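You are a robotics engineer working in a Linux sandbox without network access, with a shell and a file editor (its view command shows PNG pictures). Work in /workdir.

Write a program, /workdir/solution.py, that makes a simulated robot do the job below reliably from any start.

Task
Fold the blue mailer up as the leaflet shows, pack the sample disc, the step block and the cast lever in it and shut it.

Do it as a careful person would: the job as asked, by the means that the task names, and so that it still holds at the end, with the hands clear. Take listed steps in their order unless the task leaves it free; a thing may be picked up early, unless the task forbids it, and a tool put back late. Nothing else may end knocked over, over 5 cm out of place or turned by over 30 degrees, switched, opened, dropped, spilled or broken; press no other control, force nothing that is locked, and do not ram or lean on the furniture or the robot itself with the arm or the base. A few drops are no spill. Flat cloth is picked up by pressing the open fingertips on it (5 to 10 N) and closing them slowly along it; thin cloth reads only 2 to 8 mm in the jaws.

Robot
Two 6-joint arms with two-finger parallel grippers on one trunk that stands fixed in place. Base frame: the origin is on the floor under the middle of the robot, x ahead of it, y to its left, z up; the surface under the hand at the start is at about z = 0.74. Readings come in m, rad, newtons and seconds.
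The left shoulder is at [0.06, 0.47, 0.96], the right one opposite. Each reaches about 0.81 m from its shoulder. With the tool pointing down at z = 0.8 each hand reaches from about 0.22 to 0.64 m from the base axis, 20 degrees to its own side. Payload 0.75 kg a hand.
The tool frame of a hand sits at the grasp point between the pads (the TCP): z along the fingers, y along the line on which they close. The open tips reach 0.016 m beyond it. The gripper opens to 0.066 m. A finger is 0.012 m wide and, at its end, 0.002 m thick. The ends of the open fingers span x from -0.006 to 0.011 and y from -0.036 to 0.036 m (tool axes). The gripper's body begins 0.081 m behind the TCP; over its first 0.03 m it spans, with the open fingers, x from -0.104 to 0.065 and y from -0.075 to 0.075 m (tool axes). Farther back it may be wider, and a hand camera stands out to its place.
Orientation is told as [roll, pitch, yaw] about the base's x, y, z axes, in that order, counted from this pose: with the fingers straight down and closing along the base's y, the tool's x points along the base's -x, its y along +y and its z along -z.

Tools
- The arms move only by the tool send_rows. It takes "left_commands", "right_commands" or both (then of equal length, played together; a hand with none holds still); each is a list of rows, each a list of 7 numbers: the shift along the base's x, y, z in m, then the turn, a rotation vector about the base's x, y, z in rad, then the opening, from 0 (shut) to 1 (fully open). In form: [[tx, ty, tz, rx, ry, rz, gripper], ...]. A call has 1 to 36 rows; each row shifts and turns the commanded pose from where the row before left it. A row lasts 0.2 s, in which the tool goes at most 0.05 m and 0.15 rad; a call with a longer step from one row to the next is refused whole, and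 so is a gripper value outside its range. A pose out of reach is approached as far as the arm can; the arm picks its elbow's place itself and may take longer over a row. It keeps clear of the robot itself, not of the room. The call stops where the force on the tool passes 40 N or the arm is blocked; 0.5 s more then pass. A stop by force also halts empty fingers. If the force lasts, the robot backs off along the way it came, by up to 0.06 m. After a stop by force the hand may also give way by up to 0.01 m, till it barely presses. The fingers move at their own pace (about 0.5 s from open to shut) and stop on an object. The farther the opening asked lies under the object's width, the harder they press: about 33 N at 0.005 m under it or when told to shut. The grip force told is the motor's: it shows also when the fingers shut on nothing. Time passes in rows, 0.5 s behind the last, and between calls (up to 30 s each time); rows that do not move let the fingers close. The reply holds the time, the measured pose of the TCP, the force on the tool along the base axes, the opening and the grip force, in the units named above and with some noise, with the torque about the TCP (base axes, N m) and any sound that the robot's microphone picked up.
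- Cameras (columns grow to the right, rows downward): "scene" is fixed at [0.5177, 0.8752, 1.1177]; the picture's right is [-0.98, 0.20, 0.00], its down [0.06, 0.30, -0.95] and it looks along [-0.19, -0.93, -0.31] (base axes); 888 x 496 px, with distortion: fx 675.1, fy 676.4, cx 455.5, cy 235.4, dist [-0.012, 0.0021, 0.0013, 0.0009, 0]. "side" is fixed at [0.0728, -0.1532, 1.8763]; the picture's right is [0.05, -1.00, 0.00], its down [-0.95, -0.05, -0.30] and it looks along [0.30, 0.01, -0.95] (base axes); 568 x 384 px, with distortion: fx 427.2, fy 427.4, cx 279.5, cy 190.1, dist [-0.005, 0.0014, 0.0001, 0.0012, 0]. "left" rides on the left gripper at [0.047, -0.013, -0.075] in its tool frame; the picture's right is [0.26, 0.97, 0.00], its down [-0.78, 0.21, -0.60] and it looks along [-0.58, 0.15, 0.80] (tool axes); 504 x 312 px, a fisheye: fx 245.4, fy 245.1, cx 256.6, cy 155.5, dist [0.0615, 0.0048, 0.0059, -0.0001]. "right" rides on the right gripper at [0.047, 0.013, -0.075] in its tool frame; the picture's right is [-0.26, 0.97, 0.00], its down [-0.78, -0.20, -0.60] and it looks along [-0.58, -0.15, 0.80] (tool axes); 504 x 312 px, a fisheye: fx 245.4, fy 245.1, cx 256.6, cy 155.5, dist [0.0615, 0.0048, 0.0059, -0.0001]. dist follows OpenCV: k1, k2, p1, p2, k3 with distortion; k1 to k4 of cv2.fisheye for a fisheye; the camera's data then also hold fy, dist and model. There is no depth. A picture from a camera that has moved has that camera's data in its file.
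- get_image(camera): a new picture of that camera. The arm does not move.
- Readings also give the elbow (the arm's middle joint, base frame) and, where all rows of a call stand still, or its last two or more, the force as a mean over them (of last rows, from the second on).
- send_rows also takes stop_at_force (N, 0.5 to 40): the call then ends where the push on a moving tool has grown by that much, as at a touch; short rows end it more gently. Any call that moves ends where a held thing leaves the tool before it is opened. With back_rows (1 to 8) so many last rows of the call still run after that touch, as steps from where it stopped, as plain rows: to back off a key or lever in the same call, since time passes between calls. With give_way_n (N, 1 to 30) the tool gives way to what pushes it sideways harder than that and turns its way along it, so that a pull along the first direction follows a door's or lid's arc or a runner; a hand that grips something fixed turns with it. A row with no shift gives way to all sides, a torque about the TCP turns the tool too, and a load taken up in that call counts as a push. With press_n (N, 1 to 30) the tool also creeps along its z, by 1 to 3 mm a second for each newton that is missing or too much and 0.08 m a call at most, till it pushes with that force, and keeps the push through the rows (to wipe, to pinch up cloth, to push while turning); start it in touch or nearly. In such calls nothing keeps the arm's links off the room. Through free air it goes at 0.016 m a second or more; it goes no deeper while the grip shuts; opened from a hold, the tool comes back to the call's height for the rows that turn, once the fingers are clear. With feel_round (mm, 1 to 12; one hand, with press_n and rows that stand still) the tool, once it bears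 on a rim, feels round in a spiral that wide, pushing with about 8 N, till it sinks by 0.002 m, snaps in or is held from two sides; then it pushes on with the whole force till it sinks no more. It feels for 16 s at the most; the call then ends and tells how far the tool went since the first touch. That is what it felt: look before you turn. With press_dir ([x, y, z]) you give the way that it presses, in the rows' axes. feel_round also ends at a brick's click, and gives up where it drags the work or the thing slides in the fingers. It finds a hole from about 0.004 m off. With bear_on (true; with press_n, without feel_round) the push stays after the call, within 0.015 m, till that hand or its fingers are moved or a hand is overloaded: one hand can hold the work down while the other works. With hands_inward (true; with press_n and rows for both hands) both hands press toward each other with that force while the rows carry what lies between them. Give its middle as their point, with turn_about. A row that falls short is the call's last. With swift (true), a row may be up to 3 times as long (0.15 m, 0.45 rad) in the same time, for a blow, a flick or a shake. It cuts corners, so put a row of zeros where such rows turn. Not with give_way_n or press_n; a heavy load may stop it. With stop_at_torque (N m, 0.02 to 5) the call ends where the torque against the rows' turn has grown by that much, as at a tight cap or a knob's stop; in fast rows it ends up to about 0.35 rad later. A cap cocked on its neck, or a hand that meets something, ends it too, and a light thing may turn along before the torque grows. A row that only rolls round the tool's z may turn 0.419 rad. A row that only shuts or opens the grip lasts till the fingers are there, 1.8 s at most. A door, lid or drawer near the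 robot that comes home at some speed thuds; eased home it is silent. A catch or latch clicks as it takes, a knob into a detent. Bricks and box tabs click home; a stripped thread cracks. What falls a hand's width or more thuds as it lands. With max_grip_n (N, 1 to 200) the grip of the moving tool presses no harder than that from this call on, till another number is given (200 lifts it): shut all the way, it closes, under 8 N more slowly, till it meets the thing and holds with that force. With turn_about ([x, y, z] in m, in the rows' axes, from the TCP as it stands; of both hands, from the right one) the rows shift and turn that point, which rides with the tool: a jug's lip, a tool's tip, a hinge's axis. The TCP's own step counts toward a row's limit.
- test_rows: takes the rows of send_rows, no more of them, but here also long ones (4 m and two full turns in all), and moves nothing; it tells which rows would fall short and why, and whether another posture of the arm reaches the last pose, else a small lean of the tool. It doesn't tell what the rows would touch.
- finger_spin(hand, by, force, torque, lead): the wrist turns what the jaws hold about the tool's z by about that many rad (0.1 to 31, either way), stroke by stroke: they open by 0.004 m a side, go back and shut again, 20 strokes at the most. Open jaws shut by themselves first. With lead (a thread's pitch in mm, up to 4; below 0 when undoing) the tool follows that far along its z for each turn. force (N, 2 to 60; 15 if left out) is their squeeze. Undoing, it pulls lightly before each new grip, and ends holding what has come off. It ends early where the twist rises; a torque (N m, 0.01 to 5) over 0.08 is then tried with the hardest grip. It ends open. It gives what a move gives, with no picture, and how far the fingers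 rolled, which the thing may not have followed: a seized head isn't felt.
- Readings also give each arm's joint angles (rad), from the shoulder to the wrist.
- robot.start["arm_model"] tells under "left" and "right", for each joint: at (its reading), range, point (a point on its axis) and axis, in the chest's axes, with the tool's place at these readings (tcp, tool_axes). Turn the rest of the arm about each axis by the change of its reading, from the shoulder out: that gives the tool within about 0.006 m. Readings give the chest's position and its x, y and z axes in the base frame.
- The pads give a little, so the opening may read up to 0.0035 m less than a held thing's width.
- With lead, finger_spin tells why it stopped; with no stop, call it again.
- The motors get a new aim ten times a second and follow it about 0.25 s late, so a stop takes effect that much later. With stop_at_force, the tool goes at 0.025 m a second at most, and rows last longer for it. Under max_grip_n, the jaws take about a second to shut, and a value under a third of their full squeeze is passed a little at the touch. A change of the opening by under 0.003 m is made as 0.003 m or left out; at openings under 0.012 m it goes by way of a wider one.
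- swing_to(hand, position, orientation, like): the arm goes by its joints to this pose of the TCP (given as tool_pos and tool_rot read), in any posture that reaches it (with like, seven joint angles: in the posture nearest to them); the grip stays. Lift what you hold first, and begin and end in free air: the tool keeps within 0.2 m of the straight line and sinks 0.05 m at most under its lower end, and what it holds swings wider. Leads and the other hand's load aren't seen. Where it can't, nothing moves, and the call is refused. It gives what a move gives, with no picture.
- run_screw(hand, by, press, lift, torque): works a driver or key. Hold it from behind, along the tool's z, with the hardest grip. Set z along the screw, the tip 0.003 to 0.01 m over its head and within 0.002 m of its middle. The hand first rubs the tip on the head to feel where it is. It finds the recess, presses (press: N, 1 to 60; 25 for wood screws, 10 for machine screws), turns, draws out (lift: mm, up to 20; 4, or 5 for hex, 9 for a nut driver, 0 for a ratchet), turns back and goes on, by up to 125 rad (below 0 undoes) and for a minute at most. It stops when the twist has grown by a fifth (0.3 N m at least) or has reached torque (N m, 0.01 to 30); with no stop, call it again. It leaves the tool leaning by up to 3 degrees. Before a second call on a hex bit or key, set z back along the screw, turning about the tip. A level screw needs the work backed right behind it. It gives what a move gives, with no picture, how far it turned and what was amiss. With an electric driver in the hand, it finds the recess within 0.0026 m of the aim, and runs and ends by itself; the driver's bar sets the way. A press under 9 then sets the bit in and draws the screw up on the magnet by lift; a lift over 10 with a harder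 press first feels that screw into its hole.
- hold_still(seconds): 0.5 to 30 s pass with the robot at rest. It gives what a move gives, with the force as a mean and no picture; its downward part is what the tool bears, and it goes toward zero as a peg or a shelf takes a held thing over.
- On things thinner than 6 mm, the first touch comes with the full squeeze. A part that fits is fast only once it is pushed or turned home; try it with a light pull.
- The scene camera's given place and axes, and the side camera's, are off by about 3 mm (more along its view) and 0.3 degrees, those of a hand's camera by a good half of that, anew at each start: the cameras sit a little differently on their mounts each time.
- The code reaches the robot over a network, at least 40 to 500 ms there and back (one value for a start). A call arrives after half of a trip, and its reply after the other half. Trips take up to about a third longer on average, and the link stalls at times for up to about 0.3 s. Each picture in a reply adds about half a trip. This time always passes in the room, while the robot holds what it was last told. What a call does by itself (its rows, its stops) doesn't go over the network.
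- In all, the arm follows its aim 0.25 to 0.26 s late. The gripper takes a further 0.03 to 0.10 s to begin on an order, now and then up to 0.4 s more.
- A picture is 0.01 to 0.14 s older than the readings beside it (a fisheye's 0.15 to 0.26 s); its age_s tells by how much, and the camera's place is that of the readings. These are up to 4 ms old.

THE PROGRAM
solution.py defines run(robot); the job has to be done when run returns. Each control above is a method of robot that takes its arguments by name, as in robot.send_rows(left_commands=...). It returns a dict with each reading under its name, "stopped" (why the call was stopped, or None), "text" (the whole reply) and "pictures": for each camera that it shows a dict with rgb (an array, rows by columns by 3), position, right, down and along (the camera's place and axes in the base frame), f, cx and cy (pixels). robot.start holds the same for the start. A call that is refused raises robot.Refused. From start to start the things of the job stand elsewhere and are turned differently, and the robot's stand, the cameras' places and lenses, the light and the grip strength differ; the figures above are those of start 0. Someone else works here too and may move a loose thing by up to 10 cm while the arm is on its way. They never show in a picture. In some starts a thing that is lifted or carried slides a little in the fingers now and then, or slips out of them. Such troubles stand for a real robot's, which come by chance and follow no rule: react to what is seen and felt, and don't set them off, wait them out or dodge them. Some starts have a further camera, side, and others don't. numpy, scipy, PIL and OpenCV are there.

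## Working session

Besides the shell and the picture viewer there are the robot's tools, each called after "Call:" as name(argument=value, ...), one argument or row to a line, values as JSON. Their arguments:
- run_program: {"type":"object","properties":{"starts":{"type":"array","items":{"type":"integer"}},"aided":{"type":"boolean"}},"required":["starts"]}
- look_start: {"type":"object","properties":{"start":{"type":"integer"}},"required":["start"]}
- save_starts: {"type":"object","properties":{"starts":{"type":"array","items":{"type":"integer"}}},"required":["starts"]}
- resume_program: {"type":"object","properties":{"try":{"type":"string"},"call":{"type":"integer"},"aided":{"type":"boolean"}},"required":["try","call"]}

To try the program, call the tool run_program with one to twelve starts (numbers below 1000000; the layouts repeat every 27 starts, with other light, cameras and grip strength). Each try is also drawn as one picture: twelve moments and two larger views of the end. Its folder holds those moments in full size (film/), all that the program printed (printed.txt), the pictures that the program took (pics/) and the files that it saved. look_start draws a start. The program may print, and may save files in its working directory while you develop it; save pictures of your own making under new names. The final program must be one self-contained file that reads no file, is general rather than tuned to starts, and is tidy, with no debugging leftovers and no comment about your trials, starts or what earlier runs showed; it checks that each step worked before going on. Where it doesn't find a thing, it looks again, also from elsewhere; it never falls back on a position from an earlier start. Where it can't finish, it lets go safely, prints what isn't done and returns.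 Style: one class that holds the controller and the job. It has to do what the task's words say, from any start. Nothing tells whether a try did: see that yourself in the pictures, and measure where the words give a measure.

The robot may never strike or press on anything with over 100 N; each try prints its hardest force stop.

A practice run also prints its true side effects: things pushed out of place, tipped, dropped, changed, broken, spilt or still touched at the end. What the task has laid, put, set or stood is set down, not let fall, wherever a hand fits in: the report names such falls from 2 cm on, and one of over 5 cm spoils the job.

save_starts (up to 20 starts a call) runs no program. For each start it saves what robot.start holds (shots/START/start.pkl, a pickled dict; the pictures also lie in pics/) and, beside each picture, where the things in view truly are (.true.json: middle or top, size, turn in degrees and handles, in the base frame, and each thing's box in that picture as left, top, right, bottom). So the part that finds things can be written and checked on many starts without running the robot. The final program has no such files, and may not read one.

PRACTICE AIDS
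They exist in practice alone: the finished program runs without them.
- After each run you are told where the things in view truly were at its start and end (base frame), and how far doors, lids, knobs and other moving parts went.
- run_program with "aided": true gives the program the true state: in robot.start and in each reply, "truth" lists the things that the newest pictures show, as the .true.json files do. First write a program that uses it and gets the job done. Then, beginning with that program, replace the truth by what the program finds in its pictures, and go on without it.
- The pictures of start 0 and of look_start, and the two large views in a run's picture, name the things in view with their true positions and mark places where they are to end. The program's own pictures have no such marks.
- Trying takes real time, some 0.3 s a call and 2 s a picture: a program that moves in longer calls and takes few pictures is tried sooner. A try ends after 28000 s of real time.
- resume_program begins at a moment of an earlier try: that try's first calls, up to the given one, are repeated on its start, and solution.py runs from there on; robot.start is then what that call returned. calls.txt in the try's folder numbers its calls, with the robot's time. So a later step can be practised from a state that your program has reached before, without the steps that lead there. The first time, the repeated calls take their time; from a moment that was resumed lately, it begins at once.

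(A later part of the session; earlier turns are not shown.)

```bash
cd /workdir; wc -l src/*.py; cat src/30_ctrl.py
```

```text
  182 src/10_geom.py
  245 src/20_model.py
   52 src/25_parts.py
  229 src/30_ctrl.py
   85 src/40_steps.py
  361 src/50_fold.py
  183 src/55_pack.py
  174 src/60_shut.py
   87 src/dev.py
 1598 total
class Trouble(Exception):
    """A step did not go as planned."""


class Job:
    """The controller and the job."""

    def __init__(self, robot):
        self.robot = robot
        self.reading = {k: v for k, v in robot.start.items() if k != "pictures"}
        self.offsets = {hand: np.zeros(6) for hand in HANDS}
        self.mounts = {name: np.zeros(6) for name in CAMERAS}
        self.sent, self.goal, self.lead = {}, {}, {hand: np.zeros(6) for hand in HANDS}
        for hand in HANDS:
            self.restart(hand, self.reading[hand + "_width"] * 1000)
        self.box, self.views, self.bent, self.locked = None, [], set(), []
        self.parts, self.packed = {}, []
        self.heard, self.laden = "", None

    # ---------------------------------------------------------------------------- readings

    def call(self, name, **arguments):
        reply = getattr(self.robot, name)(**arguments)
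        self.reading.update({k: v for k, v in reply.items() if k != "pictures"})
        self.heard += "".join(line for line in reply["text"].splitlines() if line.startswith("heard"))
        return reply

    def read(self, hand):
        R = Rotation.from_euler("xyz", self.reading[hand + "_tool_rot"]).as_matrix() @ TOOL_DOWN
        return np.array(self.reading[hand + "_tool_pos"]) * 1000 + R @ TIP, R

    def width(self, hand):
        return self.reading[hand + "_width"] * 1000

    def force(self, hand):
        return np.array(self.reading[hand + "_contact_force"])

    def pose(self, hand):
        return pose_of(hand, *true_frame(hand, *self.read(hand), self.offsets[hand]), self.width(hand))

    def restart(self, hand, opening):
        """Take the measured pose for the commanded one."""
        self.sent[hand] = self.read(hand)
        self.goal[hand] = hand_pose(*self.pose(hand)[:6], opening)
        self.lead[hand] = np.zeros(6)

    def room(self, hand, x, y, z, toward=0.0, tilt=0.0, spin=0.0, opening=0.0, force=(0, 0, 0)):
        """A hand pose given in the box frame; the fingers lean by tilt and point to the heading toward."""
        yaw = self.box["yaw"]
        place = turn(UP * yaw) @ [x, y, z] + [self.box["x"], self.box["y"], TABLE]
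        return unwound(hand, hand_pose(*place, tilt * cos(toward + yaw), tilt * sin(toward + yaw), spin + yaw,
                                       opening, turn(UP * yaw) @ force))

    def local(self, point):
        return turn(UP * -self.box["yaw"]) @ (np.asarray(point)[:3] - [self.box["x"], self.box["y"], TABLE])

    # ------------------------------------------------------------------------------ motion

    def move(self, paths, speed=200.0, rest=0, **options):
        """Take each hand in paths through its poses."""
        tracks = {hand: [self.goal[hand]] for hand in paths}
        for k in range(max(map(len, paths.values()))):
            steps = {hand: poses[min(k, len(poses) - 1)] - tracks[hand][-1] for hand, poses in paths.items()}
            n = int(np.ceil(max(max(np.linalg.norm(step[:3]) / (speed * 0.2), np.linalg.norm(step[7:]) / 6, abs(step[6]) / 23, 0.5,
                                    (np.linalg.norm(step[3:5]) + abs(step[5])) / 6.5) for step in steps.values())))
            for hand, step in steps.items():
                tracks[hand] += [tracks[hand][-1] + step * (i + 1) / n for i in range(n)]
        tracks = {hand: track[1:] + track[-1:] * rest for hand, track in tracks.items()}
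        while any(tracks.values()):
            commands = {hand + "_commands": [self.row(hand, pose) for pose in track[:36]] for hand, track in tracks.items()}
            reply = self.call("send_rows", **commands, **options)
            stop, done = reply["stopped"], 36
            if stop and "left the tool" in stop and not self.laden:
                # Card that shifts between the jaws ends a call, too: go on from that row.
                done, count = int(re.search(r"row (\d+)", reply["text"])[1]), max(map(len, tracks.values()))
                tracks = {hand: tracks.get(hand, [self.goal[hand]] * count) for hand in HANDS}
                tracks = {hand: track + track[-1:] * (done >= count) for hand, track in tracks.items()}
                self.sent = {hand: self.read(hand) for hand in HANDS}
            elif stop:
                for hand in HANDS:
                    self.restart(hand, self.goal[hand][6])
                raise Trouble(stop)
            for hand in tracks:
                if f"{hand} hand out of reach" in reply["text"]:
                    self.sent[hand] = self.read(hand)
            tracks = {hand: track[done:] for hand, track in tracks.items()}

    def aim(self, hand, pose):
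        return read_frame(hand, pose[:3], attitude(pose), self.offsets[hand])

    def command(self, hand, pose):
        """What to command next for pose: each soft joint is led by its dead band and by its load."""
        (p0, R0), (p1, R1) = self.aim(hand, self.goal[hand]), self.aim(hand, pose)
        J = np.array([[*np.radians(np.cross(axis, p1 - point)), *axis] for axis, point in joint_axes(hand, p1, R1)]).T
        travel = np.linalg.lstsq(J, np.r_[p1 - p0, turn_of(R1 @ R0.T)], rcond=None)[0]
        self.lead[hand] = np.clip(self.lead[hand] + 4 * travel, -DEAD_BAND, DEAD_BAND)
        return true_frame(hand, p1, R1, self.lead[hand] + np.degrees(pose[7:] @ J[:3]) / STIFFNESS)

    def rebase(self, hand, force):
        """Go on from where the hand has got to, taking it to push there with this force."""
        self.goal[hand] = changed(self.pose(hand), 0, self.goal[hand][6], force)
        self.sent[hand] = self.command(hand, self.goal[hand])

    def row(self, hand, pose):
        (p0, R0), (p1, R1) = self.sent[hand], self.command(hand, pose)
        shift, swing = p1 - R1 @ TIP - p0 + R0 @ TIP, turn_of(R1 @ R0.T)
        shift *= min(1.0, 49.5 / (np.linalg.norm(shift) + 1e-9))
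        swing *= min(1.0, 8.5 / (np.linalg.norm(swing) + 1e-9))
        R1 = turn(swing) @ R0
        self.sent[hand], self.goal[hand] = (p0 - R0 @ TIP + shift + R1 @ TIP, R1), np.array(pose, float)
        return [*map(float, shift / 1000), *map(float, np.radians(swing)), float(np.clip(pose[6] / JAWS, 0, 1))]

    def go(self, hand, *poses, **options):
        return self.move({hand: poses}, **options)

    def by(self, hand, shift, opening=None, force=(0, 0, 0)):
        """The hand's commanded pose, shifted."""
        return changed(self.goal[hand], shift, opening, force)

    def settle(self, *hands, within=2.0, tries=3):
        """Correct the commands until the soft joints have brought the free hands where they were told."""
        for remaining in range(tries, -1, -1):
            paths = {}
            for hand in hands:
                (p, R), (p0, R0) = self.read(hand), self.aim(hand, self.goal[hand])
                if not remaining and np.linalg.norm(p - p0) > 20:
                    raise Trouble(f"the {hand} hand does not get to its place")
                if remaining and max(np.linalg.norm(p - p0), np.linalg.norm(turn_of(R @ R0.T))) > within:
                    paths[hand] = [self.goal[hand]]
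                    self.goal[hand] = self.pose(hand)
                    self.sent[hand] = (self.sent[hand][0] + 0.7 * (p - p0),
                                       turn(0.7 * turn_of(R @ R0.T)) @ self.sent[hand][1])
            if not paths:
                return
            self.move(paths)

    def land(self, *hands, limit=24.0, step=3.0):
        """Lower the hands until they bear on something, and take that place for their goal."""
        free = list(hands)
        for _ in range(int(limit / step)):
            before = {hand: self.pose(hand)[2] for hand in free}
            self.move({hand: [self.by(hand, UP * -step)] for hand in free})
            free = [hand for hand in free if before[hand] - self.pose(hand)[2] > 0.35 * step or self.force(hand)[2] < 4]
            if not free:
                break
        for hand in hands:
            self.rebase(hand, UP * -np.clip(self.force(hand)[2], 4, 12))
        return not free

    # ------------------------------------------------------------------------------ vision

    def picture(self, name):
        """A new picture, with the camera's place as read."""
        cam = make_camera(self.call("get_image", camera=name)["pictures"][name])
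        cam.name = name
        if name in HANDS:
            cam.hand = self.read(name)
        return cam

    def placed(self, cam):
        """The camera where the calibration puts it, and how it answers to changes of the calibration."""
        cam = SimpleNamespace(**vars(cam), lever=np.zeros((6, 12 + 6 * len(self.mounts))))
        column, mount = 12 + 6 * list(self.mounts).index(cam.name), self.mounts[cam.name]
        axes = np.eye(3)
        if cam.name in HANDS:
            (p0, R0), (p1, axes) = cam.hand, true_frame(cam.name, *cam.hand, self.offsets[cam.name])
            cam.p, cam.R = p1 + axes @ R0.T @ (cam.p - p0), axes @ R0.T @ cam.R
            for i, (axis, point) in enumerate(joint_axes(cam.name, p1, axes)):
                cam.lever[:, 6 * HANDS.index(cam.name) + i] = [*np.radians(np.cross(axis, cam.p - point)), *axis]
        cam.lever[:, column:column + 6] = np.kron(np.eye(2), axes)
        cam.pivot = cam.p
        cam.slack = np.repeat([1.0, 0.25] if cam.name in HANDS else [0.3, 0.03], 3)
        return shifted(cam, cam.lever[:, column:column + 6] @ mount)

    def calibrate(self, pictures, reaches):
        """Fit the blank's place, the joints' errors and the cameras' mounts to pictures of the flat blank."""
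        spread = np.concatenate([[1.0, 1.0, 1.2, 2.5, 2.0, 2.0] * 2] +
                                [np.repeat([2.0, 0.25] if name in HANDS else [4.0, 0.35], 3) for name in self.mounts])
        fit = fit_mailer(self.box, {"x": 20, "y": 20, "yaw": 3}, [self.placed(cam) for cam in pictures], spread, reaches)
        self.box = fit.box
        for i, name in enumerate(self.mounts):
            self.mounts[name] = self.mounts[name] + fit.shared[12 + 6 * i:18 + 6 * i]
        for i, hand in enumerate(HANDS):
            aim = self.aim(hand, self.goal[hand])
            self.offsets[hand] = self.offsets[hand] + fit.shared[6 * i:6 * i + 6]
            self.goal[hand][:6] = pose_of(hand, *true_frame(hand, *aim, self.offsets[hand]), 0)[:6]
        return fit

    def look(self, expected=(), astray=6.0, doubt=12.0):
        """Measure the mailer's place and its creases; expected gives the angles that are thought to have changed."""
        fixed = [f"{hand} {part}" for hand in self.locked for part in ("outer", "top", "inner", "front ear", "back ear")]
        fixed += ["front", "back"] * bool(self.locked)
        expected = {name: angle for name, angle in dict(expected).items() if name not in fixed}
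        self.box.update(expected)
        self.bent.update(expected)
        cams = [self.placed(self.picture(name)) for name in CAMERAS]
        self.views = [cam for cam in cams if np.linalg.norm(self.local(cam.p) - UP * 30) > 220]
        fits = []
        for spread in (astray, 25.0, 12.0):
            guess = max(fits, key=lambda fit: fit.good).box if len(fits) > 1 else self.box
            loose = {"x": spread, "y": spread, "yaw": spread / 2.5, **dict.fromkeys(expected, doubt)}
            free = {**{name: 3.0 if name in self.bent and name not in fixed else 0.3 for name in NAMES[1:]}, **loose}
            fits.append(fit_mailer(scan_mailer(guess, free if fits else loose, self.views), free, self.views, reaches=(12, 8, 5, 3)))
            if fits[-1].share > 0.7:
                break
        fit = max(fits, key=lambda fit: fit.good)
        self.fit = fit; self.fits = len(fits)  #D
        if fit.share < 0.45:
            raise Trouble("the mailer does not look as expected")
        self.box = fit_mailer(fit.box, {key: spread / 4 for key, spread in free.items()}, cams, reaches=(4, 3)).box

    def look_about(self, creases):
        """Measure a mailer that may have gone anywhere, from other places if need be."""
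        for shift in ((0, 0, 0), (90, -90, 40), (-20, 90, -20)):
            self.move({hand: [changed(self.home(hand), np.multiply(shift, [1, s, 1]))] for hand, s in SIDE.items()}, rest=1)
            with suppress(Trouble):
                self.look({crease: self.box[crease] for crease in creases}, 20, 25)
                return self.go_home(*HANDS)
        raise Trouble("the mailer was not found")

    def look_at_blank(self):
        """Find the flat blank, wherever it lies."""
        cams = [self.placed(self.picture(name)) for name in CAMERAS]
        fit = fit_mailer(search_blank(cams), {"x": 10, "y": 10, "yaw": 3}, cams, reaches=(12, 8, 5, 3))
        self.fit = fit; self.fits = 1  #D
        if fit.share < 0.6:
            raise Trouble("the flat blank was not found")
        self.box = fit.box
```

```bash
cd /workdir; cat src/60_shut.py
```

```text
    # --------------------------------------------------------------------------- shutting

    def on_tuck(self, hand, lid, tuck, slant, flip, aside=0.0, opening=0.0):
        """The jaws astride the tuck flap, slanting in from the hand's own side."""
        s = SIDE[hand]
        point, R = self.spot("tuck", 275, (aside - 15) * s, {"lid": lid, "tuck": tuck})
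        along, across = R @ [-cos(slant), -s * sin(slant), 0], R[:, 2] * s * flip
        tool = turn(UP * self.box["yaw"]) @ np.c_[np.cross(across, along), across, along]
        return pose_of(hand, self.room(hand, *point)[:3], tool, opening)

    def take_tuck(self, hand, slant, flip):
        """Grip the tuck flap and stand the lid upright by it."""
        lid = 0.9 * self.box["lid"]
        at = lambda lid, aside, opening: self.on_tuck(hand, lid, -lid, slant, flip, aside, opening)
        self.go(hand, at(lid, 190, JAWS), at(lid, 125, JAWS))
        self.settle(hand, within=5)
        self.go(hand, at(lid, 70, JAWS), at(-3, 0, JAWS))
        self.settle(hand)
        self.go(hand, at(-3, 0, 0), rest=2)
        self.box["lid"] = -3.0
        self.show(hand, 'tuck held')  #D
        if not 0.8 < self.width(hand) < 6:
            raise Trouble("the tuck flap is not between the jaws")

    def fold_wing(self, hand, gap=12.0):
        """Fold a wing flat on the lid between the jaws, while the other hand holds the lid."""
        s, holder, wing = SIDE[hand], OTHER[hand], f"{hand} wing"

        def at(angle, force=0.0, shift=(0, 0, 0), behind=12.0):
            point, R = self.spot(wing, 203, 131 * s, {wing: angle}, np.interp(angle, (0, 70), (-10, -2)))
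            rear = self.spot("lid", 203, 0)[0][0] + behind
            opening = np.clip(rear - point[0], 0, JAWS)
            return self.room(hand, *point + shift + [opening / 2, 0, 0], np.interp(angle, (0, 70), (-102, -90)) * s, 68,
                             -90 * s, opening, R @ UP * force)

        if self.box[wing] > 80:
            return
        self.bring("lid", 35)
        self.take_tuck(holder, 30, 1)
        self.look({"lid": -8})
        start = min(self.box[wing], 0) - 8
        self.go(hand, at(start, 0, (25, 90 * s, 30)), at(start, 0, (15, 5 * s, 0)))
        self.settle(hand)
        self.go(hand, *[at(angle, 2) for angle in np.linspace(start + 10, 145, 10)], speed=100)
        self.show(hand, wing); self.show(holder); self.snap('scene'); self.angles('145')  #D
        self.go(hand, changed(at(168, 0, behind=2), 0, gap), rest=2)
        self.call("hold_still", seconds=3)
        self.show(hand, wing); self.show(holder); self.snap('scene'); self.angles('max')  #D
        self.go(hand, *[at(angle) for angle in (140, 110, 85)], at(85, 0, (0, 40 * s, 10)), at(85, 0, (0, 110 * s, 40)))
        self.go(holder, *[self.on_tuck(holder, -3, 3, 30, 1, aside, JAWS) for aside in (0, 0, 190)])
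        self.go_home(*HANDS)
        self.look({wing: 98, "lid": -16}, 12)
        if self.box[wing] < 80:
            raise Trouble(f"the {wing} is not folded in")

    def behind_wall(self, out=0.0, aside=0.0):
        return self.room("left", 64 + out, 48 + aside, 45, -132, 65, -90, 0)

    def fold_tuck(self):
        """Crease the tuck flap by bending it far over in the jaws."""
        self.take_tuck("right", 15, -1)
        at = lambda tuck, aside=0.0, opening=0.0: self.on_tuck("right", -3 - 22 * tuck / 115, tuck, 15, -1, aside, opening)
        self.go("right", *[at(tuck) for tuck in np.linspace(15, 115, 8)], speed=100)
        self.call("hold_still", seconds=3)
        self.show('right'); self.snap('scene', 'side'); self.angles('max')  #D
        self.go("right", at(90), at(65), at(65, 0, 50), at(65, 0, 50))
        self.go("right", self.by("right", -70 * attitude(self.goal["right"])[:, 2]))
        self.go("right", self.by("right", (0, -150, 0)))
        self.go_home("right")
        self.look({"lid": -14, "tuck": 61})

    def over_tuck(self, lid, tuck, lift=0.0, force=0.0):
        """The jaws astride the tuck flap's crease: the front fingertip on the flap, the rear one on the lid."""
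        angles = {"lid": lid, "tuck": tuck}
        front = self.spot("tuck", 292, 20, angles, -HALF - lift)[0]
        rear, R = self.spot("lid", 210, 20, angles, -HALF)
        pitch = max(lid + tuck / 2 - 90, np.interp(tuck, (70, 110), (-5, -25)))
        across = np.array([cos(pitch), 0, sin(pitch)])
        opening = np.interp(tuck, (85, 108), (JAWS, min(JAWS, (rear - front) @ R[:, 2] / (across @ R[:, 2]))))
        lean = (pitch, np.interp(lid, (-10, 50), (34, 10)))
        return self.room("right", *front + across * opening / 2, heading(lean), np.hypot(*lean), 90, opening,
                         force * (R[:, 2] - R[:, 0]))

    def on_lid(self, lid, force=0.0, lift=0.0):
        """The open jaws upright, the rear fingertip on the lid and the other in front of the box."""
        point, R = self.spot("lid", 208, 20, {"lid": lid}, -HALF - lift)
        return self.room("right", *point - [JAWS / 2, 0, 0], 90, 10, 90, JAWS, R[:, 2] * force)

    def steer_tuck(self):
        """Lower the lid with the tuck flap bent in, until the flap is inside the front wall."""
        lid, tuck = self.box["lid"], self.box["tuck"]
        above = self.over_tuck(lid, tuck, 40)
        self.go("right", changed(above, turn(UP * self.box["yaw"]) @ [0, -170, 0]), above, self.over_tuck(lid, tuck, 18))
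        self.settle("right")
        later = [step for step in ((10, 112), (22, 116), (35, 120), (48, 120), (58, 120), (67, 116)) if step[0] > lid + 12]
        for a, b in [(lid, tuck), (lid + 8, max(tuck, 92))] + later:
            self.go("right", self.over_tuck(a, b, 0, 1.5), speed=80)
            self.show('right', (round(a), round(b))); self.snap('scene'); self.angles()  #D
            if self.pose("right")[2] - self.goal["right"][2] > 13:
                raise Trouble("the tuck flap did not go in")

    def lower_lid(self):
        if self.box["lid"] < 55:
            self.steer_tuck()
        else:
            self.go("right", changed(self.on_lid(55, 0, 50), (0, -150, 0)), self.on_lid(55, 0, 50))
            self.settle("right")
        for a in (68, 80, 91):
            self.go("right", self.on_lid(a, 2), speed=80)
            self.show('right', a); self.snap('scene'); self.angles()  #D
            if self.pose("right")[2] - self.goal["right"][2] > 16:
                raise Trouble("the lid does not go down")
        self.go("right", self.on_lid(91, 6))
        self.call("hold_still", seconds=10)
        self.show('right', a); self.snap('scene'); self.angles('pressed'); self.mark('pressed')  #D
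        self.go("right", self.on_lid(91, 0, 20), self.on_lid(91, 0, 90), speed=60)
        self.go("left", self.behind_wall(25, 20), self.behind_wall(45, 140))
        self.go_home(*HANDS)
        self.look({"lid": 90, "tuck": 88})

    def shut(self):
        """Crease the tuck flap and lower the lid with the right hand, while the left one backs the box."""
        if self.box["lid"] > 86:
            return
        self.go("left", self.behind_wall(45, 140), self.behind_wall(20, 20))
        self.settle("left")
        self.go("left", self.behind_wall(), speed=60)
        self.look()
        self.until(lambda: self.box["tuck"] > 45, "the tuck flap is not creased", self.fold_tuck)
        self.mark('tuck')  #D
        self.lower_lid()
        if self.box["lid"] <= 86:
            raise Trouble("the lid is not shut")

    # ---------------------------------------------------------------------------- the job

    def stages(self):
        """For each stage: its name, the creases that it may leave at any angle, its method and that method's arguments."""
        ears = {end: [f"{hand} {end} ear" for hand in HANDS] for end in ("front", "back")}
        return [("finding the blank", [], self.survey),
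                ("clearing the table", [], self.clear_table),
                ("raising the front wall", ["front", *ears["front"]], self.raise_front_wall),
                ("raising the back wall", ["back", "lid", *ears["back"]], self.raise_back_wall),
                *[(f"folding the {hand} side", [f"{hand} {part}" for part in ("outer", "top", "inner")], self.fold_side, hand)
                  for hand in HANDS],
                ("packing the parts", [], self.pack_parts),
                *[(f"folding the {hand} wing", [f"{hand} wing", "lid"], self.fold_wing, hand) for hand in ("right", "left")],
                ("shutting the lid", ["lid", "tuck"], self.shut)]

    def attempt(self, name, creases, method, *arguments):
        """Do a stage; after a trouble let go, look at what has become of the mailer and take the stage up again."""
        for tries in range(8):
            try:
                if tries:
                    self.let_go()
                    if self.bent:
                        self.look_about(creases)
                method(*arguments)
                self.mark(name)  #D
                return True
            except (Trouble, self.robot.Refused) as trouble:
                print(f"{name}: {trouble}")
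                if self.trouble(name): return False  #D
        return False

    def run(self):
        stages = self.stages()
        while stages and self.attempt(*stages[0]):
            stages.pop(0)
        if stages:
            with suppress(Trouble, self.robot.Refused):
                self.let_go()
            print("Not done: " + ", ".join(stage[0] for stage in stages))
```

```bash
cd /workdir; cat src/50_fold.py
```

```text
    # --------------------------------------------------------------------------- folding

    def until(self, done, complaint, action, *arguments):
        """Repeat an action until it has worked."""
        for _ in range(3):
            if done():
                return
            action(*arguments)
        if not done():
            raise Trouble(complaint)

    def spot(self, panel, u, v, angles=(), depth=0.0):
        """Box frame place of the blank's point (u, v), and its panel's axes, with some creases at other angles."""
        Rs, ts = panel_frames({**self.box, **dict(angles), "x": 0, "y": 0, "yaw": 0})
        R, t = Rs[NAMES.index(panel)], ts[NAMES.index(panel)]
        return R @ [u, v, depth] + t - UP * TABLE, R

    def lower_finger(self, pose):
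        """The pose shifted so that the lower of the open fingertips is where their middle was."""
        across = attitude(pose)[:, 1]
        return changed(pose, across * np.sign(across[2]) * (pose[6] / 2 + 1), force=pose[7:])

    def hold(self, hand, x, y, toward, tilt, spin, force=11.0, above=100.0):
        """Press the base on the table with the shut fingertips."""
        pose = self.room(hand, x, y, 12, toward, tilt, spin)
        self.go(hand, changed(pose, UP * above), pose)
        self.settle(hand)
        self.bear_down(hand, force)

    def bear_down(self, hand, force):
        self.land(hand)
        self.go(hand, self.by(hand, 0, force=UP * -force))

    def lean(self, hand, toward, tilt, spin, force):
        """Lean the hand that holds the base about its fingertips."""
        self.go(hand, self.room(hand, *self.local(self.goal[hand]), toward, tilt, spin, 0, UP * -force))
        self.bear_down(hand, force)

    def push(self, hand, poses, **options):
        """Take a hand through poses while the other, which holds the base, braces against it."""
        held = self.goal[OTHER[hand]]
        braces = [changed(held, force=(*-0.6 * pose[7:9], held[9])) for pose in poses]
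        return self.move({hand: poses, OTHER[hand]: braces}, **options)

    def pry(self, hand, panel, u, v, spin, bends, thrust):
        """Crease up panels that lie on the table, by the grip of one fingertip on the edge at (u, v)."""
        out = np.cross(UP, PANELS[panel].axis)
        first = next(iter(bends))
        crease = self.spot(first, *np.where(out[:2], PANELS[first].point[:2], (u, v)))[0]

        def at(share, beyond=0.0, force=0.0):
            point = self.spot(panel, *(u, v) + out[:2] * beyond, {name: share * a for name, a in bends.items()})[0]
            along = unit(crease - point)
            lift = min(1.0, 0.3 + 3 * share) * 300 / np.linalg.norm(crease - point)
            force = force * along + (force > 0) * lift * np.cross(along, PANELS[panel].axis)
            return self.lower_finger(self.room(hand, *point, heading(-out), 35 - 8 * share, spin, JAWS, force))

        self.go(hand, changed(at(0, 6), UP * 70), changed(at(0, 6), UP * 5))
        self.settle(hand)
        self.land(hand)
        self.show(hand, 'table')  #D
        inward = turn(UP * self.box["yaw"]) @ -out
        way = unit(np.cross(UP, self.goal[hand][:3] - [60, 470 * SIDE[hand], 0]))
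        way *= np.sign(way @ inward)
        self.go(hand, self.by(hand, 0, force=UP * -7), self.by(hand, way * 8 / (way @ inward), force=way * 7 - UP * 7), speed=25)
        self.show(hand, 'slid')  #D
        self.rebase(hand, way * 7 - UP * 7)
        slip = self.goal[hand][:3] - at(0)[:3]
        print('   slip', turn(UP * -self.box["yaw"]) @ slip, at(.5,0,thrust)[7:])  #D
        poses = [self.by(hand, 0, force=inward * thrust - UP * 5)]
        poses += [changed(pose, slip, force=pose[7:]) for pose in (at(share, -1, thrust) for share in np.linspace(0, 1, 12) ** 1.3)]
        self.push(hand, poses, speed=100)
        self.show(hand, 'lift'); self.angles(); self.show(OTHER[hand])  #D
        self.push(hand, [changed(at(0.9, 25), slip), changed(at(0.3, 35), slip)])

    def release(self, *hands):
        """Lift the hands straight out of the mailer and take them home."""
        self.move({hand: [self.by(hand, UP * 8), self.by(hand, UP * max(20, TABLE + 130 - self.goal[hand][2]))] for hand in hands})
        self.go_home(*hands)

    def on_grip(self, hand, angle=90.0, up=0.0, opening=0.0, press=0.0, roll=0.0):
        """The jaws astride the wall that self.grip names; roll lifts the mailer's left side."""
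        wall, along, lean, spin = self.grip
        if wall == "front":
            point = self.spot("front", -108, along, {"front": angle})[0]
        else:
            point = np.array([along, 95.0 * SIDE[wall], 40.0])
        lean = np.add(lean, [90 - angle, roll])
        return self.room(hand, *turn([roll, 0, 0]) @ point + UP * up, heading(lean), np.linalg.norm(lean), spin,
                         opening, UP * -press)

    def take(self, hand, *grip):
        """Grip a wall from above and set it square."""
        self.grip = grip
        angle = self.box["front"] if grip[0] == "front" else 90.0
        self.go(hand, self.on_grip(hand, angle, 100, 45), self.on_grip(hand, angle, 42, 45))
        self.settle(hand)
        self.go(hand, self.on_grip(hand, angle, 0, 45))
        self.settle(hand)
        self.go(hand, self.on_grip(hand, angle), rest=2)
        self.show(hand, 'wall held')  #D
        if not 0.8 < self.width(hand) < 14:
            raise Trouble(f"the {grip[0]} wall is not between the jaws")
        self.go(hand, self.on_grip(hand))
        self.box["front"] = 90.0

    def leave(self, hand):
        self.go(hand, self.on_grip(hand), *[self.on_grip(hand, opening=40)] * 3, self.on_grip(hand, 90, 100, 40))

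    def carry(self, hand, *places):
        """Slide the mailer by the gripped wall through places (x, y, yaw)."""
        angle = 76.0 if self.grip[0] == "front" else 90.0
        poses = [self.on_grip(hand, angle, 2)]
        for place in places:
            start = np.array([self.box[key] for key in PLACE])
            for share in np.linspace(0, 1, 2 + int(abs(place[2] - start[2]) / 12))[1:]:
                self.box.update(zip(PLACE, start + share * (place - start)))
                poses.append(self.on_grip(hand, angle, 2))
        self.go(hand, *poses, self.on_grip(hand), speed=100)
        self.settle(hand)

    def off(self, station):
        """How far the mailer's rim is from where it would be at a station."""
        x, y, yaw = np.subtract(STATIONS[station], [self.box[key] for key in PLACE])
        return np.hypot(x, y) + 2 * abs(yaw)

    def bring(self, station, within):
        """Take the mailer to a station by a wall, unless it is near enough."""
        if self.off(station) < within:
            return
        hand = self.locked[-1] if self.locked else "right"
        self.take(hand, *(hand, -14, (10, 0), 0) if self.locked else ("front", 20, (0, 0), 90))
        detour = [(370, 100, self.box["yaw"]), (370, 100, 20)] * (self.box["yaw"] - STATIONS[station][2] > 60)
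        self.carry(hand, *detour, STATIONS[station])
        self.leave(hand)
        self.go_home(hand)
        self.look({} if self.locked else {"front": 85}, 10)

    def on_wall(self, hand, wall, radius, v, angle, tilt=45.0, force=0.0, thrust=0.0):
        """The shut fingertips on the outside of the front or back wall."""
        e = 1 if wall == "back" else -1
        point, R = self.spot(wall, e * (61.5 + radius), v, {wall: angle}, -2.5)
        return self.room(hand, *np.maximum(point, [-np.inf, -np.inf, 4]), 90 + 90 * e, tilt, -90, 0,
                         R @ [-e * thrust, 0, force])

    def set_wall(self, hand, wall, v, angle):
        """Lay a wall nearly flat on the base and keep it there, so that it springs back to square."""
        at = lambda angle, tilt, force: self.on_wall(hand, wall, 62 if wall == "back" else 57, v, angle, tilt, force, 0.35 * force)
        self.push(hand, [at(a, 45, 3) for a in np.linspace(self.box[wall], 120, 5)] + [at(135, 38, 5), at(148, 35, 8)], speed=70)
        if wall == "back":
            holder = OTHER[hand]
            out = -attitude(self.goal[holder])[:, 2]
            self.go(holder, self.by(holder, out * 8), self.by(holder, out * 90), self.room(holder, -190, 0, 100, 0, 33, 180), speed=100)
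            self.show(hand); self.snap('scene', 'side'); self.angles('alone')  #D
        self.go(hand, at(angle, 35, 11), speed=70)
        self.call("hold_still", seconds=18)
        self.show(hand); self.show(OTHER[hand]); self.snap('scene', 'side'); self.angles('max')  #D
        self.go(hand, *[at(a, 45, 0) for a in (145, 130, 110, 90, 70, 50)], speed=90)

    def spatula(self, hand, point, toward, spin, force=(0, 0, 0)):
        """The open jaws leaning far over, with the lower fingertip at point."""
        return self.lower_finger(self.room(hand, *point[:2], max(point[2], 5), toward, 58, spin, JAWS, force))

    def raise_front_wall(self):
        if self.box["front"] > 78:
            return
        if self.box["front"] < 11:
            self.place_blank()
        self.hold("left", 20, 30, 180, 35, -90, 14)
        self.look({"front": self.box["front"]})
        self.until(lambda: self.box["front"] > 11, "the front wall could not be lifted", self.lift_front_wall)
        at = lambda radius, angle: self.on_wall("right", "front", radius, 30, angle)
        self.go("right", changed(at(105, 5), UP * 60), changed(at(100, 5), UP * 3))
        self.settle("right")
        self.go("right", at(90, 0), at(56, self.box["front"] - 12), speed=100)
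        self.set_wall("right", "front", 30, 153)
        self.go("left", self.by("left", 0, force=UP * -10))
        self.release(*HANDS)
        self.look({"front": 95, "left front ear": -38, "right front ear": -38})
        if self.box["front"] < 78:
            raise Trouble("the front wall does not stand")

    def lift_front_wall(self):
        self.pry("right", "front", -130.7, 25, -90, {"front": 54}, 10)
        self.release("right")
        self.look({"front": 12})

    def break_back_wall(self):
        """Tip the mailer by its front wall, get under a wing and swing the lid up once, which breaks the back wall's crease."""
        def under_wing(angle, out=0.0, force=0.0):
            point, R = self.spot("right wing", 214 + 0.95 * out, -113 - 0.33 * out, {"back": angle, "lid": 0}, -3)
            return self.spatula("left", point, 161, -109, R @ UP * force)

        self.release(*HANDS)
        self.take("right", "front", 40, (0, 0), 90)
        self.go("left", changed(under_wing(0, 50), UP * 60), changed(under_wing(0, 45), UP * 6))
        self.settle("left")
        self.go("right", self.on_grip("right", 88, 42, roll=-8), speed=80)
        self.settle("right")
        self.go("left", under_wing(0))
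        self.settle("left")
        self.go("right", self.on_grip("right", 90, 2), speed=60)
        self.settle("right")
        self.leave("right")
        self.hold("right", -15, 0, 0, 10, 180, 12, 60)
        self.look({"front": 85, "back": 2})
        self.push("left", [under_wing(a, 0, 1.5) for a in range(6, 97, 10)], speed=120)
        self.angles('pass 1')  #D
        self.push("left", [under_wing(a) for a in (80, 60, 40, 20)] + [under_wing(10, 70)])
        self.release("left")
        self.look({"front": 90, "back": 32})

    def raise_back_wall(self):
        if self.box["back"] > 85:
            return
        self.bring("walls", 35)
        if self.box["back"] > 10:
            self.hold("right", -15, 0, 0, 10, 180, 12)
            self.look({"front": 90, "back": 40}, 10, 20)
        self.until(lambda: self.box["back"] > 18, "the back wall could not be lifted", self.break_back_wall)
        self.mark('back broken')  #D
        self.lean("right", 0, 33, 180, 15)
        self.box["front"] = 72.0
        self.look({"left front ear": -30, "right front ear": -30})
        start = self.box["back"] + 0.7 * self.box["lid"] - 12
        at = lambda radius, angle, force=0.0: self.on_wall("left", "back", radius, 0, angle, 48, force)
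        self.go("left", at(300, start + 10), at(290, start), at(236, start))
        self.push("left", [at(236, a, 0.5) for a in np.linspace(start, 88, 7)] + [at(140, 90), at(60, 92, 2)], speed=120)
        self.settle("left", within=4, tries=2)
        self.show('left'); self.show('right'); self.snap('scene'); self.angles('upright')  #D
        self.box["back"] = 92.0
        self.set_wall("left", "back", 0, 164)
        self.go("left", self.room("left", 200, 0, 60, 180, 45, -90))
        self.go_home(*HANDS)
        self.box["front"] = 78.0
        self.look({"back": 96, "lid": -16, "left back ear": -40, "right back ear": -40,
                   "left front ear": -28, "right front ear": -28}, 12)
        if self.box["back"] < 85:
            raise Trouble("the back wall does not stand")

    def fold_ear(self, hand, end):
        """Swing an ear well past square, so that it springs back to about square."""
        s, ear = SIDE[hand], f"{hand} {end} ear"

        def at(angle, force=0.0, shift=(0, 0, 0)):
            if end == "back":
                u, v, tilt = (np.interp(angle, (12, 70), ends) for ends in ((66.5, 85), (145, 136), (49, 55)))
                point, R = self.spot(ear, u, v * s, {ear: angle, "back": 90}, np.interp(angle, (-35, -5), (-10, -5)))
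                toward = np.interp(angle, (-35, -5, 12, 45, 150), (-98, -122, -122, -92, -64))
                lean = (toward * s, tilt, (toward - 90) * s)
            else:
                point, R = self.spot(ear, -102, 136 * s, {ear: angle}, np.interp(angle, (0, 70), (-12, -5)))
                lean = (np.interp(angle, (40, 150), (-90, -115)) * s, np.interp(angle, (0, 100), (12, 24)), 90 * s)
            return self.room(hand, *point + shift, *lean, 0, R @ UP * force)

        start = min(self.box[ear], 0) - 8
        behind = np.array([18.0, 0.0, 3.0] if end == "back" else [-16.0, 4.0 * s, 0.0])
        away = behind + ((8, 45 * s, 15) if end == "back" else (10, 15 * s, 45))
        self.go(hand, changed(at(start, 0, away + [0, 35 * s, 0]), UP * 70), at(start, 0, away), at(start, 0, behind))
        self.settle(hand)
        self.show(hand, ear)  #D
        self.go(hand, *[at(angle, 2) for angle in np.linspace(start + 10, 156 if end == "back" else 148, 12)], speed=100)
        self.call("hold_still", seconds=8)
        self.show(hand, ear); self.show(OTHER[hand]); self.snap('scene'); self.angles('max')  #D
        self.go(hand, *[at(angle) for angle in (120, 90, 65)], at(65, 0, (0, 50 * s, 30)), at(65, 0, (0, 90 * s, 90)))
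        self.go_home(hand)
        self.look({ear: 95})
        angle = ear_angle(self.box, ear, self.views)
        print('   ear angle', angle)  #D
        self.box[ear] = angle or scan_mailer({**self.box, ear: 0.0}, {ear: 10.0}, self.views)[ear]

    def break_side(self, hand):
        """Get under the side panels and swing them up once, which breaks the outer wall's crease."""
        s, holder, outer = SIDE[hand], OTHER[hand], f"{hand} outer"

        def under(angle, out=0.0, force=0.0):
            point, R = self.spot(f"{hand} inner", -8, (222 + out) * s, {outer: angle, f"{hand} top": 0, f"{hand} inner": 0}, -3)
            return self.spatula(hand, point, -90 * s, 180, R @ UP * force)

        self.go(hand, changed(under(0, 55), UP * 70), changed(under(0, 45), UP * 6))
        self.settle(hand)
        self.go(holder, self.on_grip(holder, 90, 20, roll=4.5 * s), speed=60)
        self.settle(holder)
        self.snap('scene'); self.angles('lifted')  #D
        self.go(hand, under(0))
        self.settle(hand)
        self.go(holder, self.on_grip(holder), self.on_grip(holder, press=7), speed=60)
        self.go(hand, *[under(a, 0, 1.5) for a in np.linspace(8, 86, 8)], speed=120, rest=3)
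        self.show(hand); self.snap('scene'); self.angles('max')  #D
        self.go(hand, *[under(a) for a in (70, 50, 30)], under(25, 50))
        self.release(hand)
        self.look({outer: 40})

    def roll_side(self, hand):
        """Raise the outer wall, then fold the inner wall over the ears between the jaws until it clicks in."""
        s = SIDE[hand]

        def at(outer, roll, radius):
            angles = {f"{hand} outer": outer, f"{hand} top": min(roll, 90), f"{hand} inner": max(roll - 90, 0)}
            point, R = self.spot(f"{hand} inner", -14, (174.1 + radius) * s, angles, -2.0)
            across = 100.5 - s * point[1]
            tilt = np.interp(roll, (55, 90, 150), (55, 40, -5))
            opening = min(JAWS, across / cos(tilt)) if roll > 55 else JAWS if outer > 60 else max(point[2] - 25, 0)
            middle = point + min(opening, JAWS) / 2 * np.array([0, s * cos(tilt), -sin(tilt)])
            lean = np.array([10.0, -s * tilt])
            return self.room(hand, *middle, heading(lean), np.linalg.norm(lean), -5 * s * tilt / 55, min(opening, JAWS),
                             R @ UP * 2 * (roll < 60))

        start = np.clip(self.box[f"{hand} outer"] - 16, 12, 40)
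        self.go(hand, changed(at(start, 0, 130), UP * 30), at(start, 0, 110), at(start, 0, 50))
        self.settle(hand)
        self.go(hand, *[at(a, 0, r) for a, r in zip(np.linspace(start, 90, 6), np.linspace(50, 42, 6))], speed=100)
        self.go(hand, *[at(90, a, np.interp(a, (90, 160), (42, 66))) for a in range(10, 161, 15)], speed=60)
        self.show(hand); self.snap('side'); self.angles('low')  #D
        self.heard = ""
        self.go(hand, at(90, 180, 61), changed(at(90, 180, 61), 0, 0), speed=20, rest=4)
        self.show(hand); self.snap('scene'); self.angles('shut'); print(tabtext(self, hand)); self.mark('rolled')  #D
        self.lock_side(hand)

    def lock_side(self, hand):
        """Stroke the rolled wall downward in a light grip, until its tabs click into the base."""
        for squeeze in (16, 11, 22, 16):
            if self.heard.count("click") >= 2:
                break
            self.rebase(hand, (0, 0, 0))
            self.go(hand, self.by(hand, 0, 14), rest=1)
            self.go(hand, self.by(hand, UP * (TABLE + 26 - self.goal[hand][2])), speed=60)
            self.go(hand, self.by(hand, 0, 0), rest=6, max_grip_n=squeeze)
            self.show(hand, squeeze); print('grip', self.reading[hand + '_grip_force'])  #D
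            self.rebase(hand, (0, 0, 0))
            self.go(hand, self.by(hand, 0, force=UP * -20), self.by(hand, UP * -6, force=UP * -24), speed=15, rest=5)
            self.show(hand); self.snap('scene'); print(tabtext(self, hand), self.heard)  #D
            self.go(hand, changed(self.pose(hand), UP * 3, 0), rest=1)
        self.go(hand, self.by(hand, 0, 30), rest=2, max_grip_n=200)
        if self.heard.count("click") < 2:
            raise Trouble(f"the {hand} side's tabs did not click in")
        self.box.update({f"{hand} outer": 90, f"{hand} top": 82, f"{hand} inner": 98, f"{hand} front ear": 90, f"{hand} back ear": 90})
        self.box.update(front=90.0, back=90.0)
        self.locked.append(hand)
        self.go(hand, self.by(hand, UP * 85), self.room(hand, -14, 170 * SIDE[hand], 115, 0, 10, 0, 30))

    def fold_side(self, hand):
        """Fold one side's ears in and roll its wall over them, while the other hand holds the box."""
        if hand in self.locked:
            return
        holder = OTHER[hand]
        self.bring(hand, 100)
        self.take(holder, *(holder, -14, (10, 0), 0) if self.locked else ("front", -63, (0, 22), 90))
        self.carry(holder, STATIONS[hand])
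        self.go(holder, self.on_grip(holder, press=7))
        self.look()
        for end in ("front", "back"):
            self.until(lambda: self.box[f"{hand} {end} ear"] > 65, f"the {hand} {end} ear is not in", self.fold_ear, hand, end)
        self.mark('ears')  #D
        self.until(lambda: self.box[f"{hand} outer"] > 22, f"the {hand} side is not raised", self.break_side, hand)
        self.mark('broken')  #D
        self.roll_side(hand)
        self.go_home(hand)
        self.leave(holder)
        self.go_home(holder)
        self.look()
```

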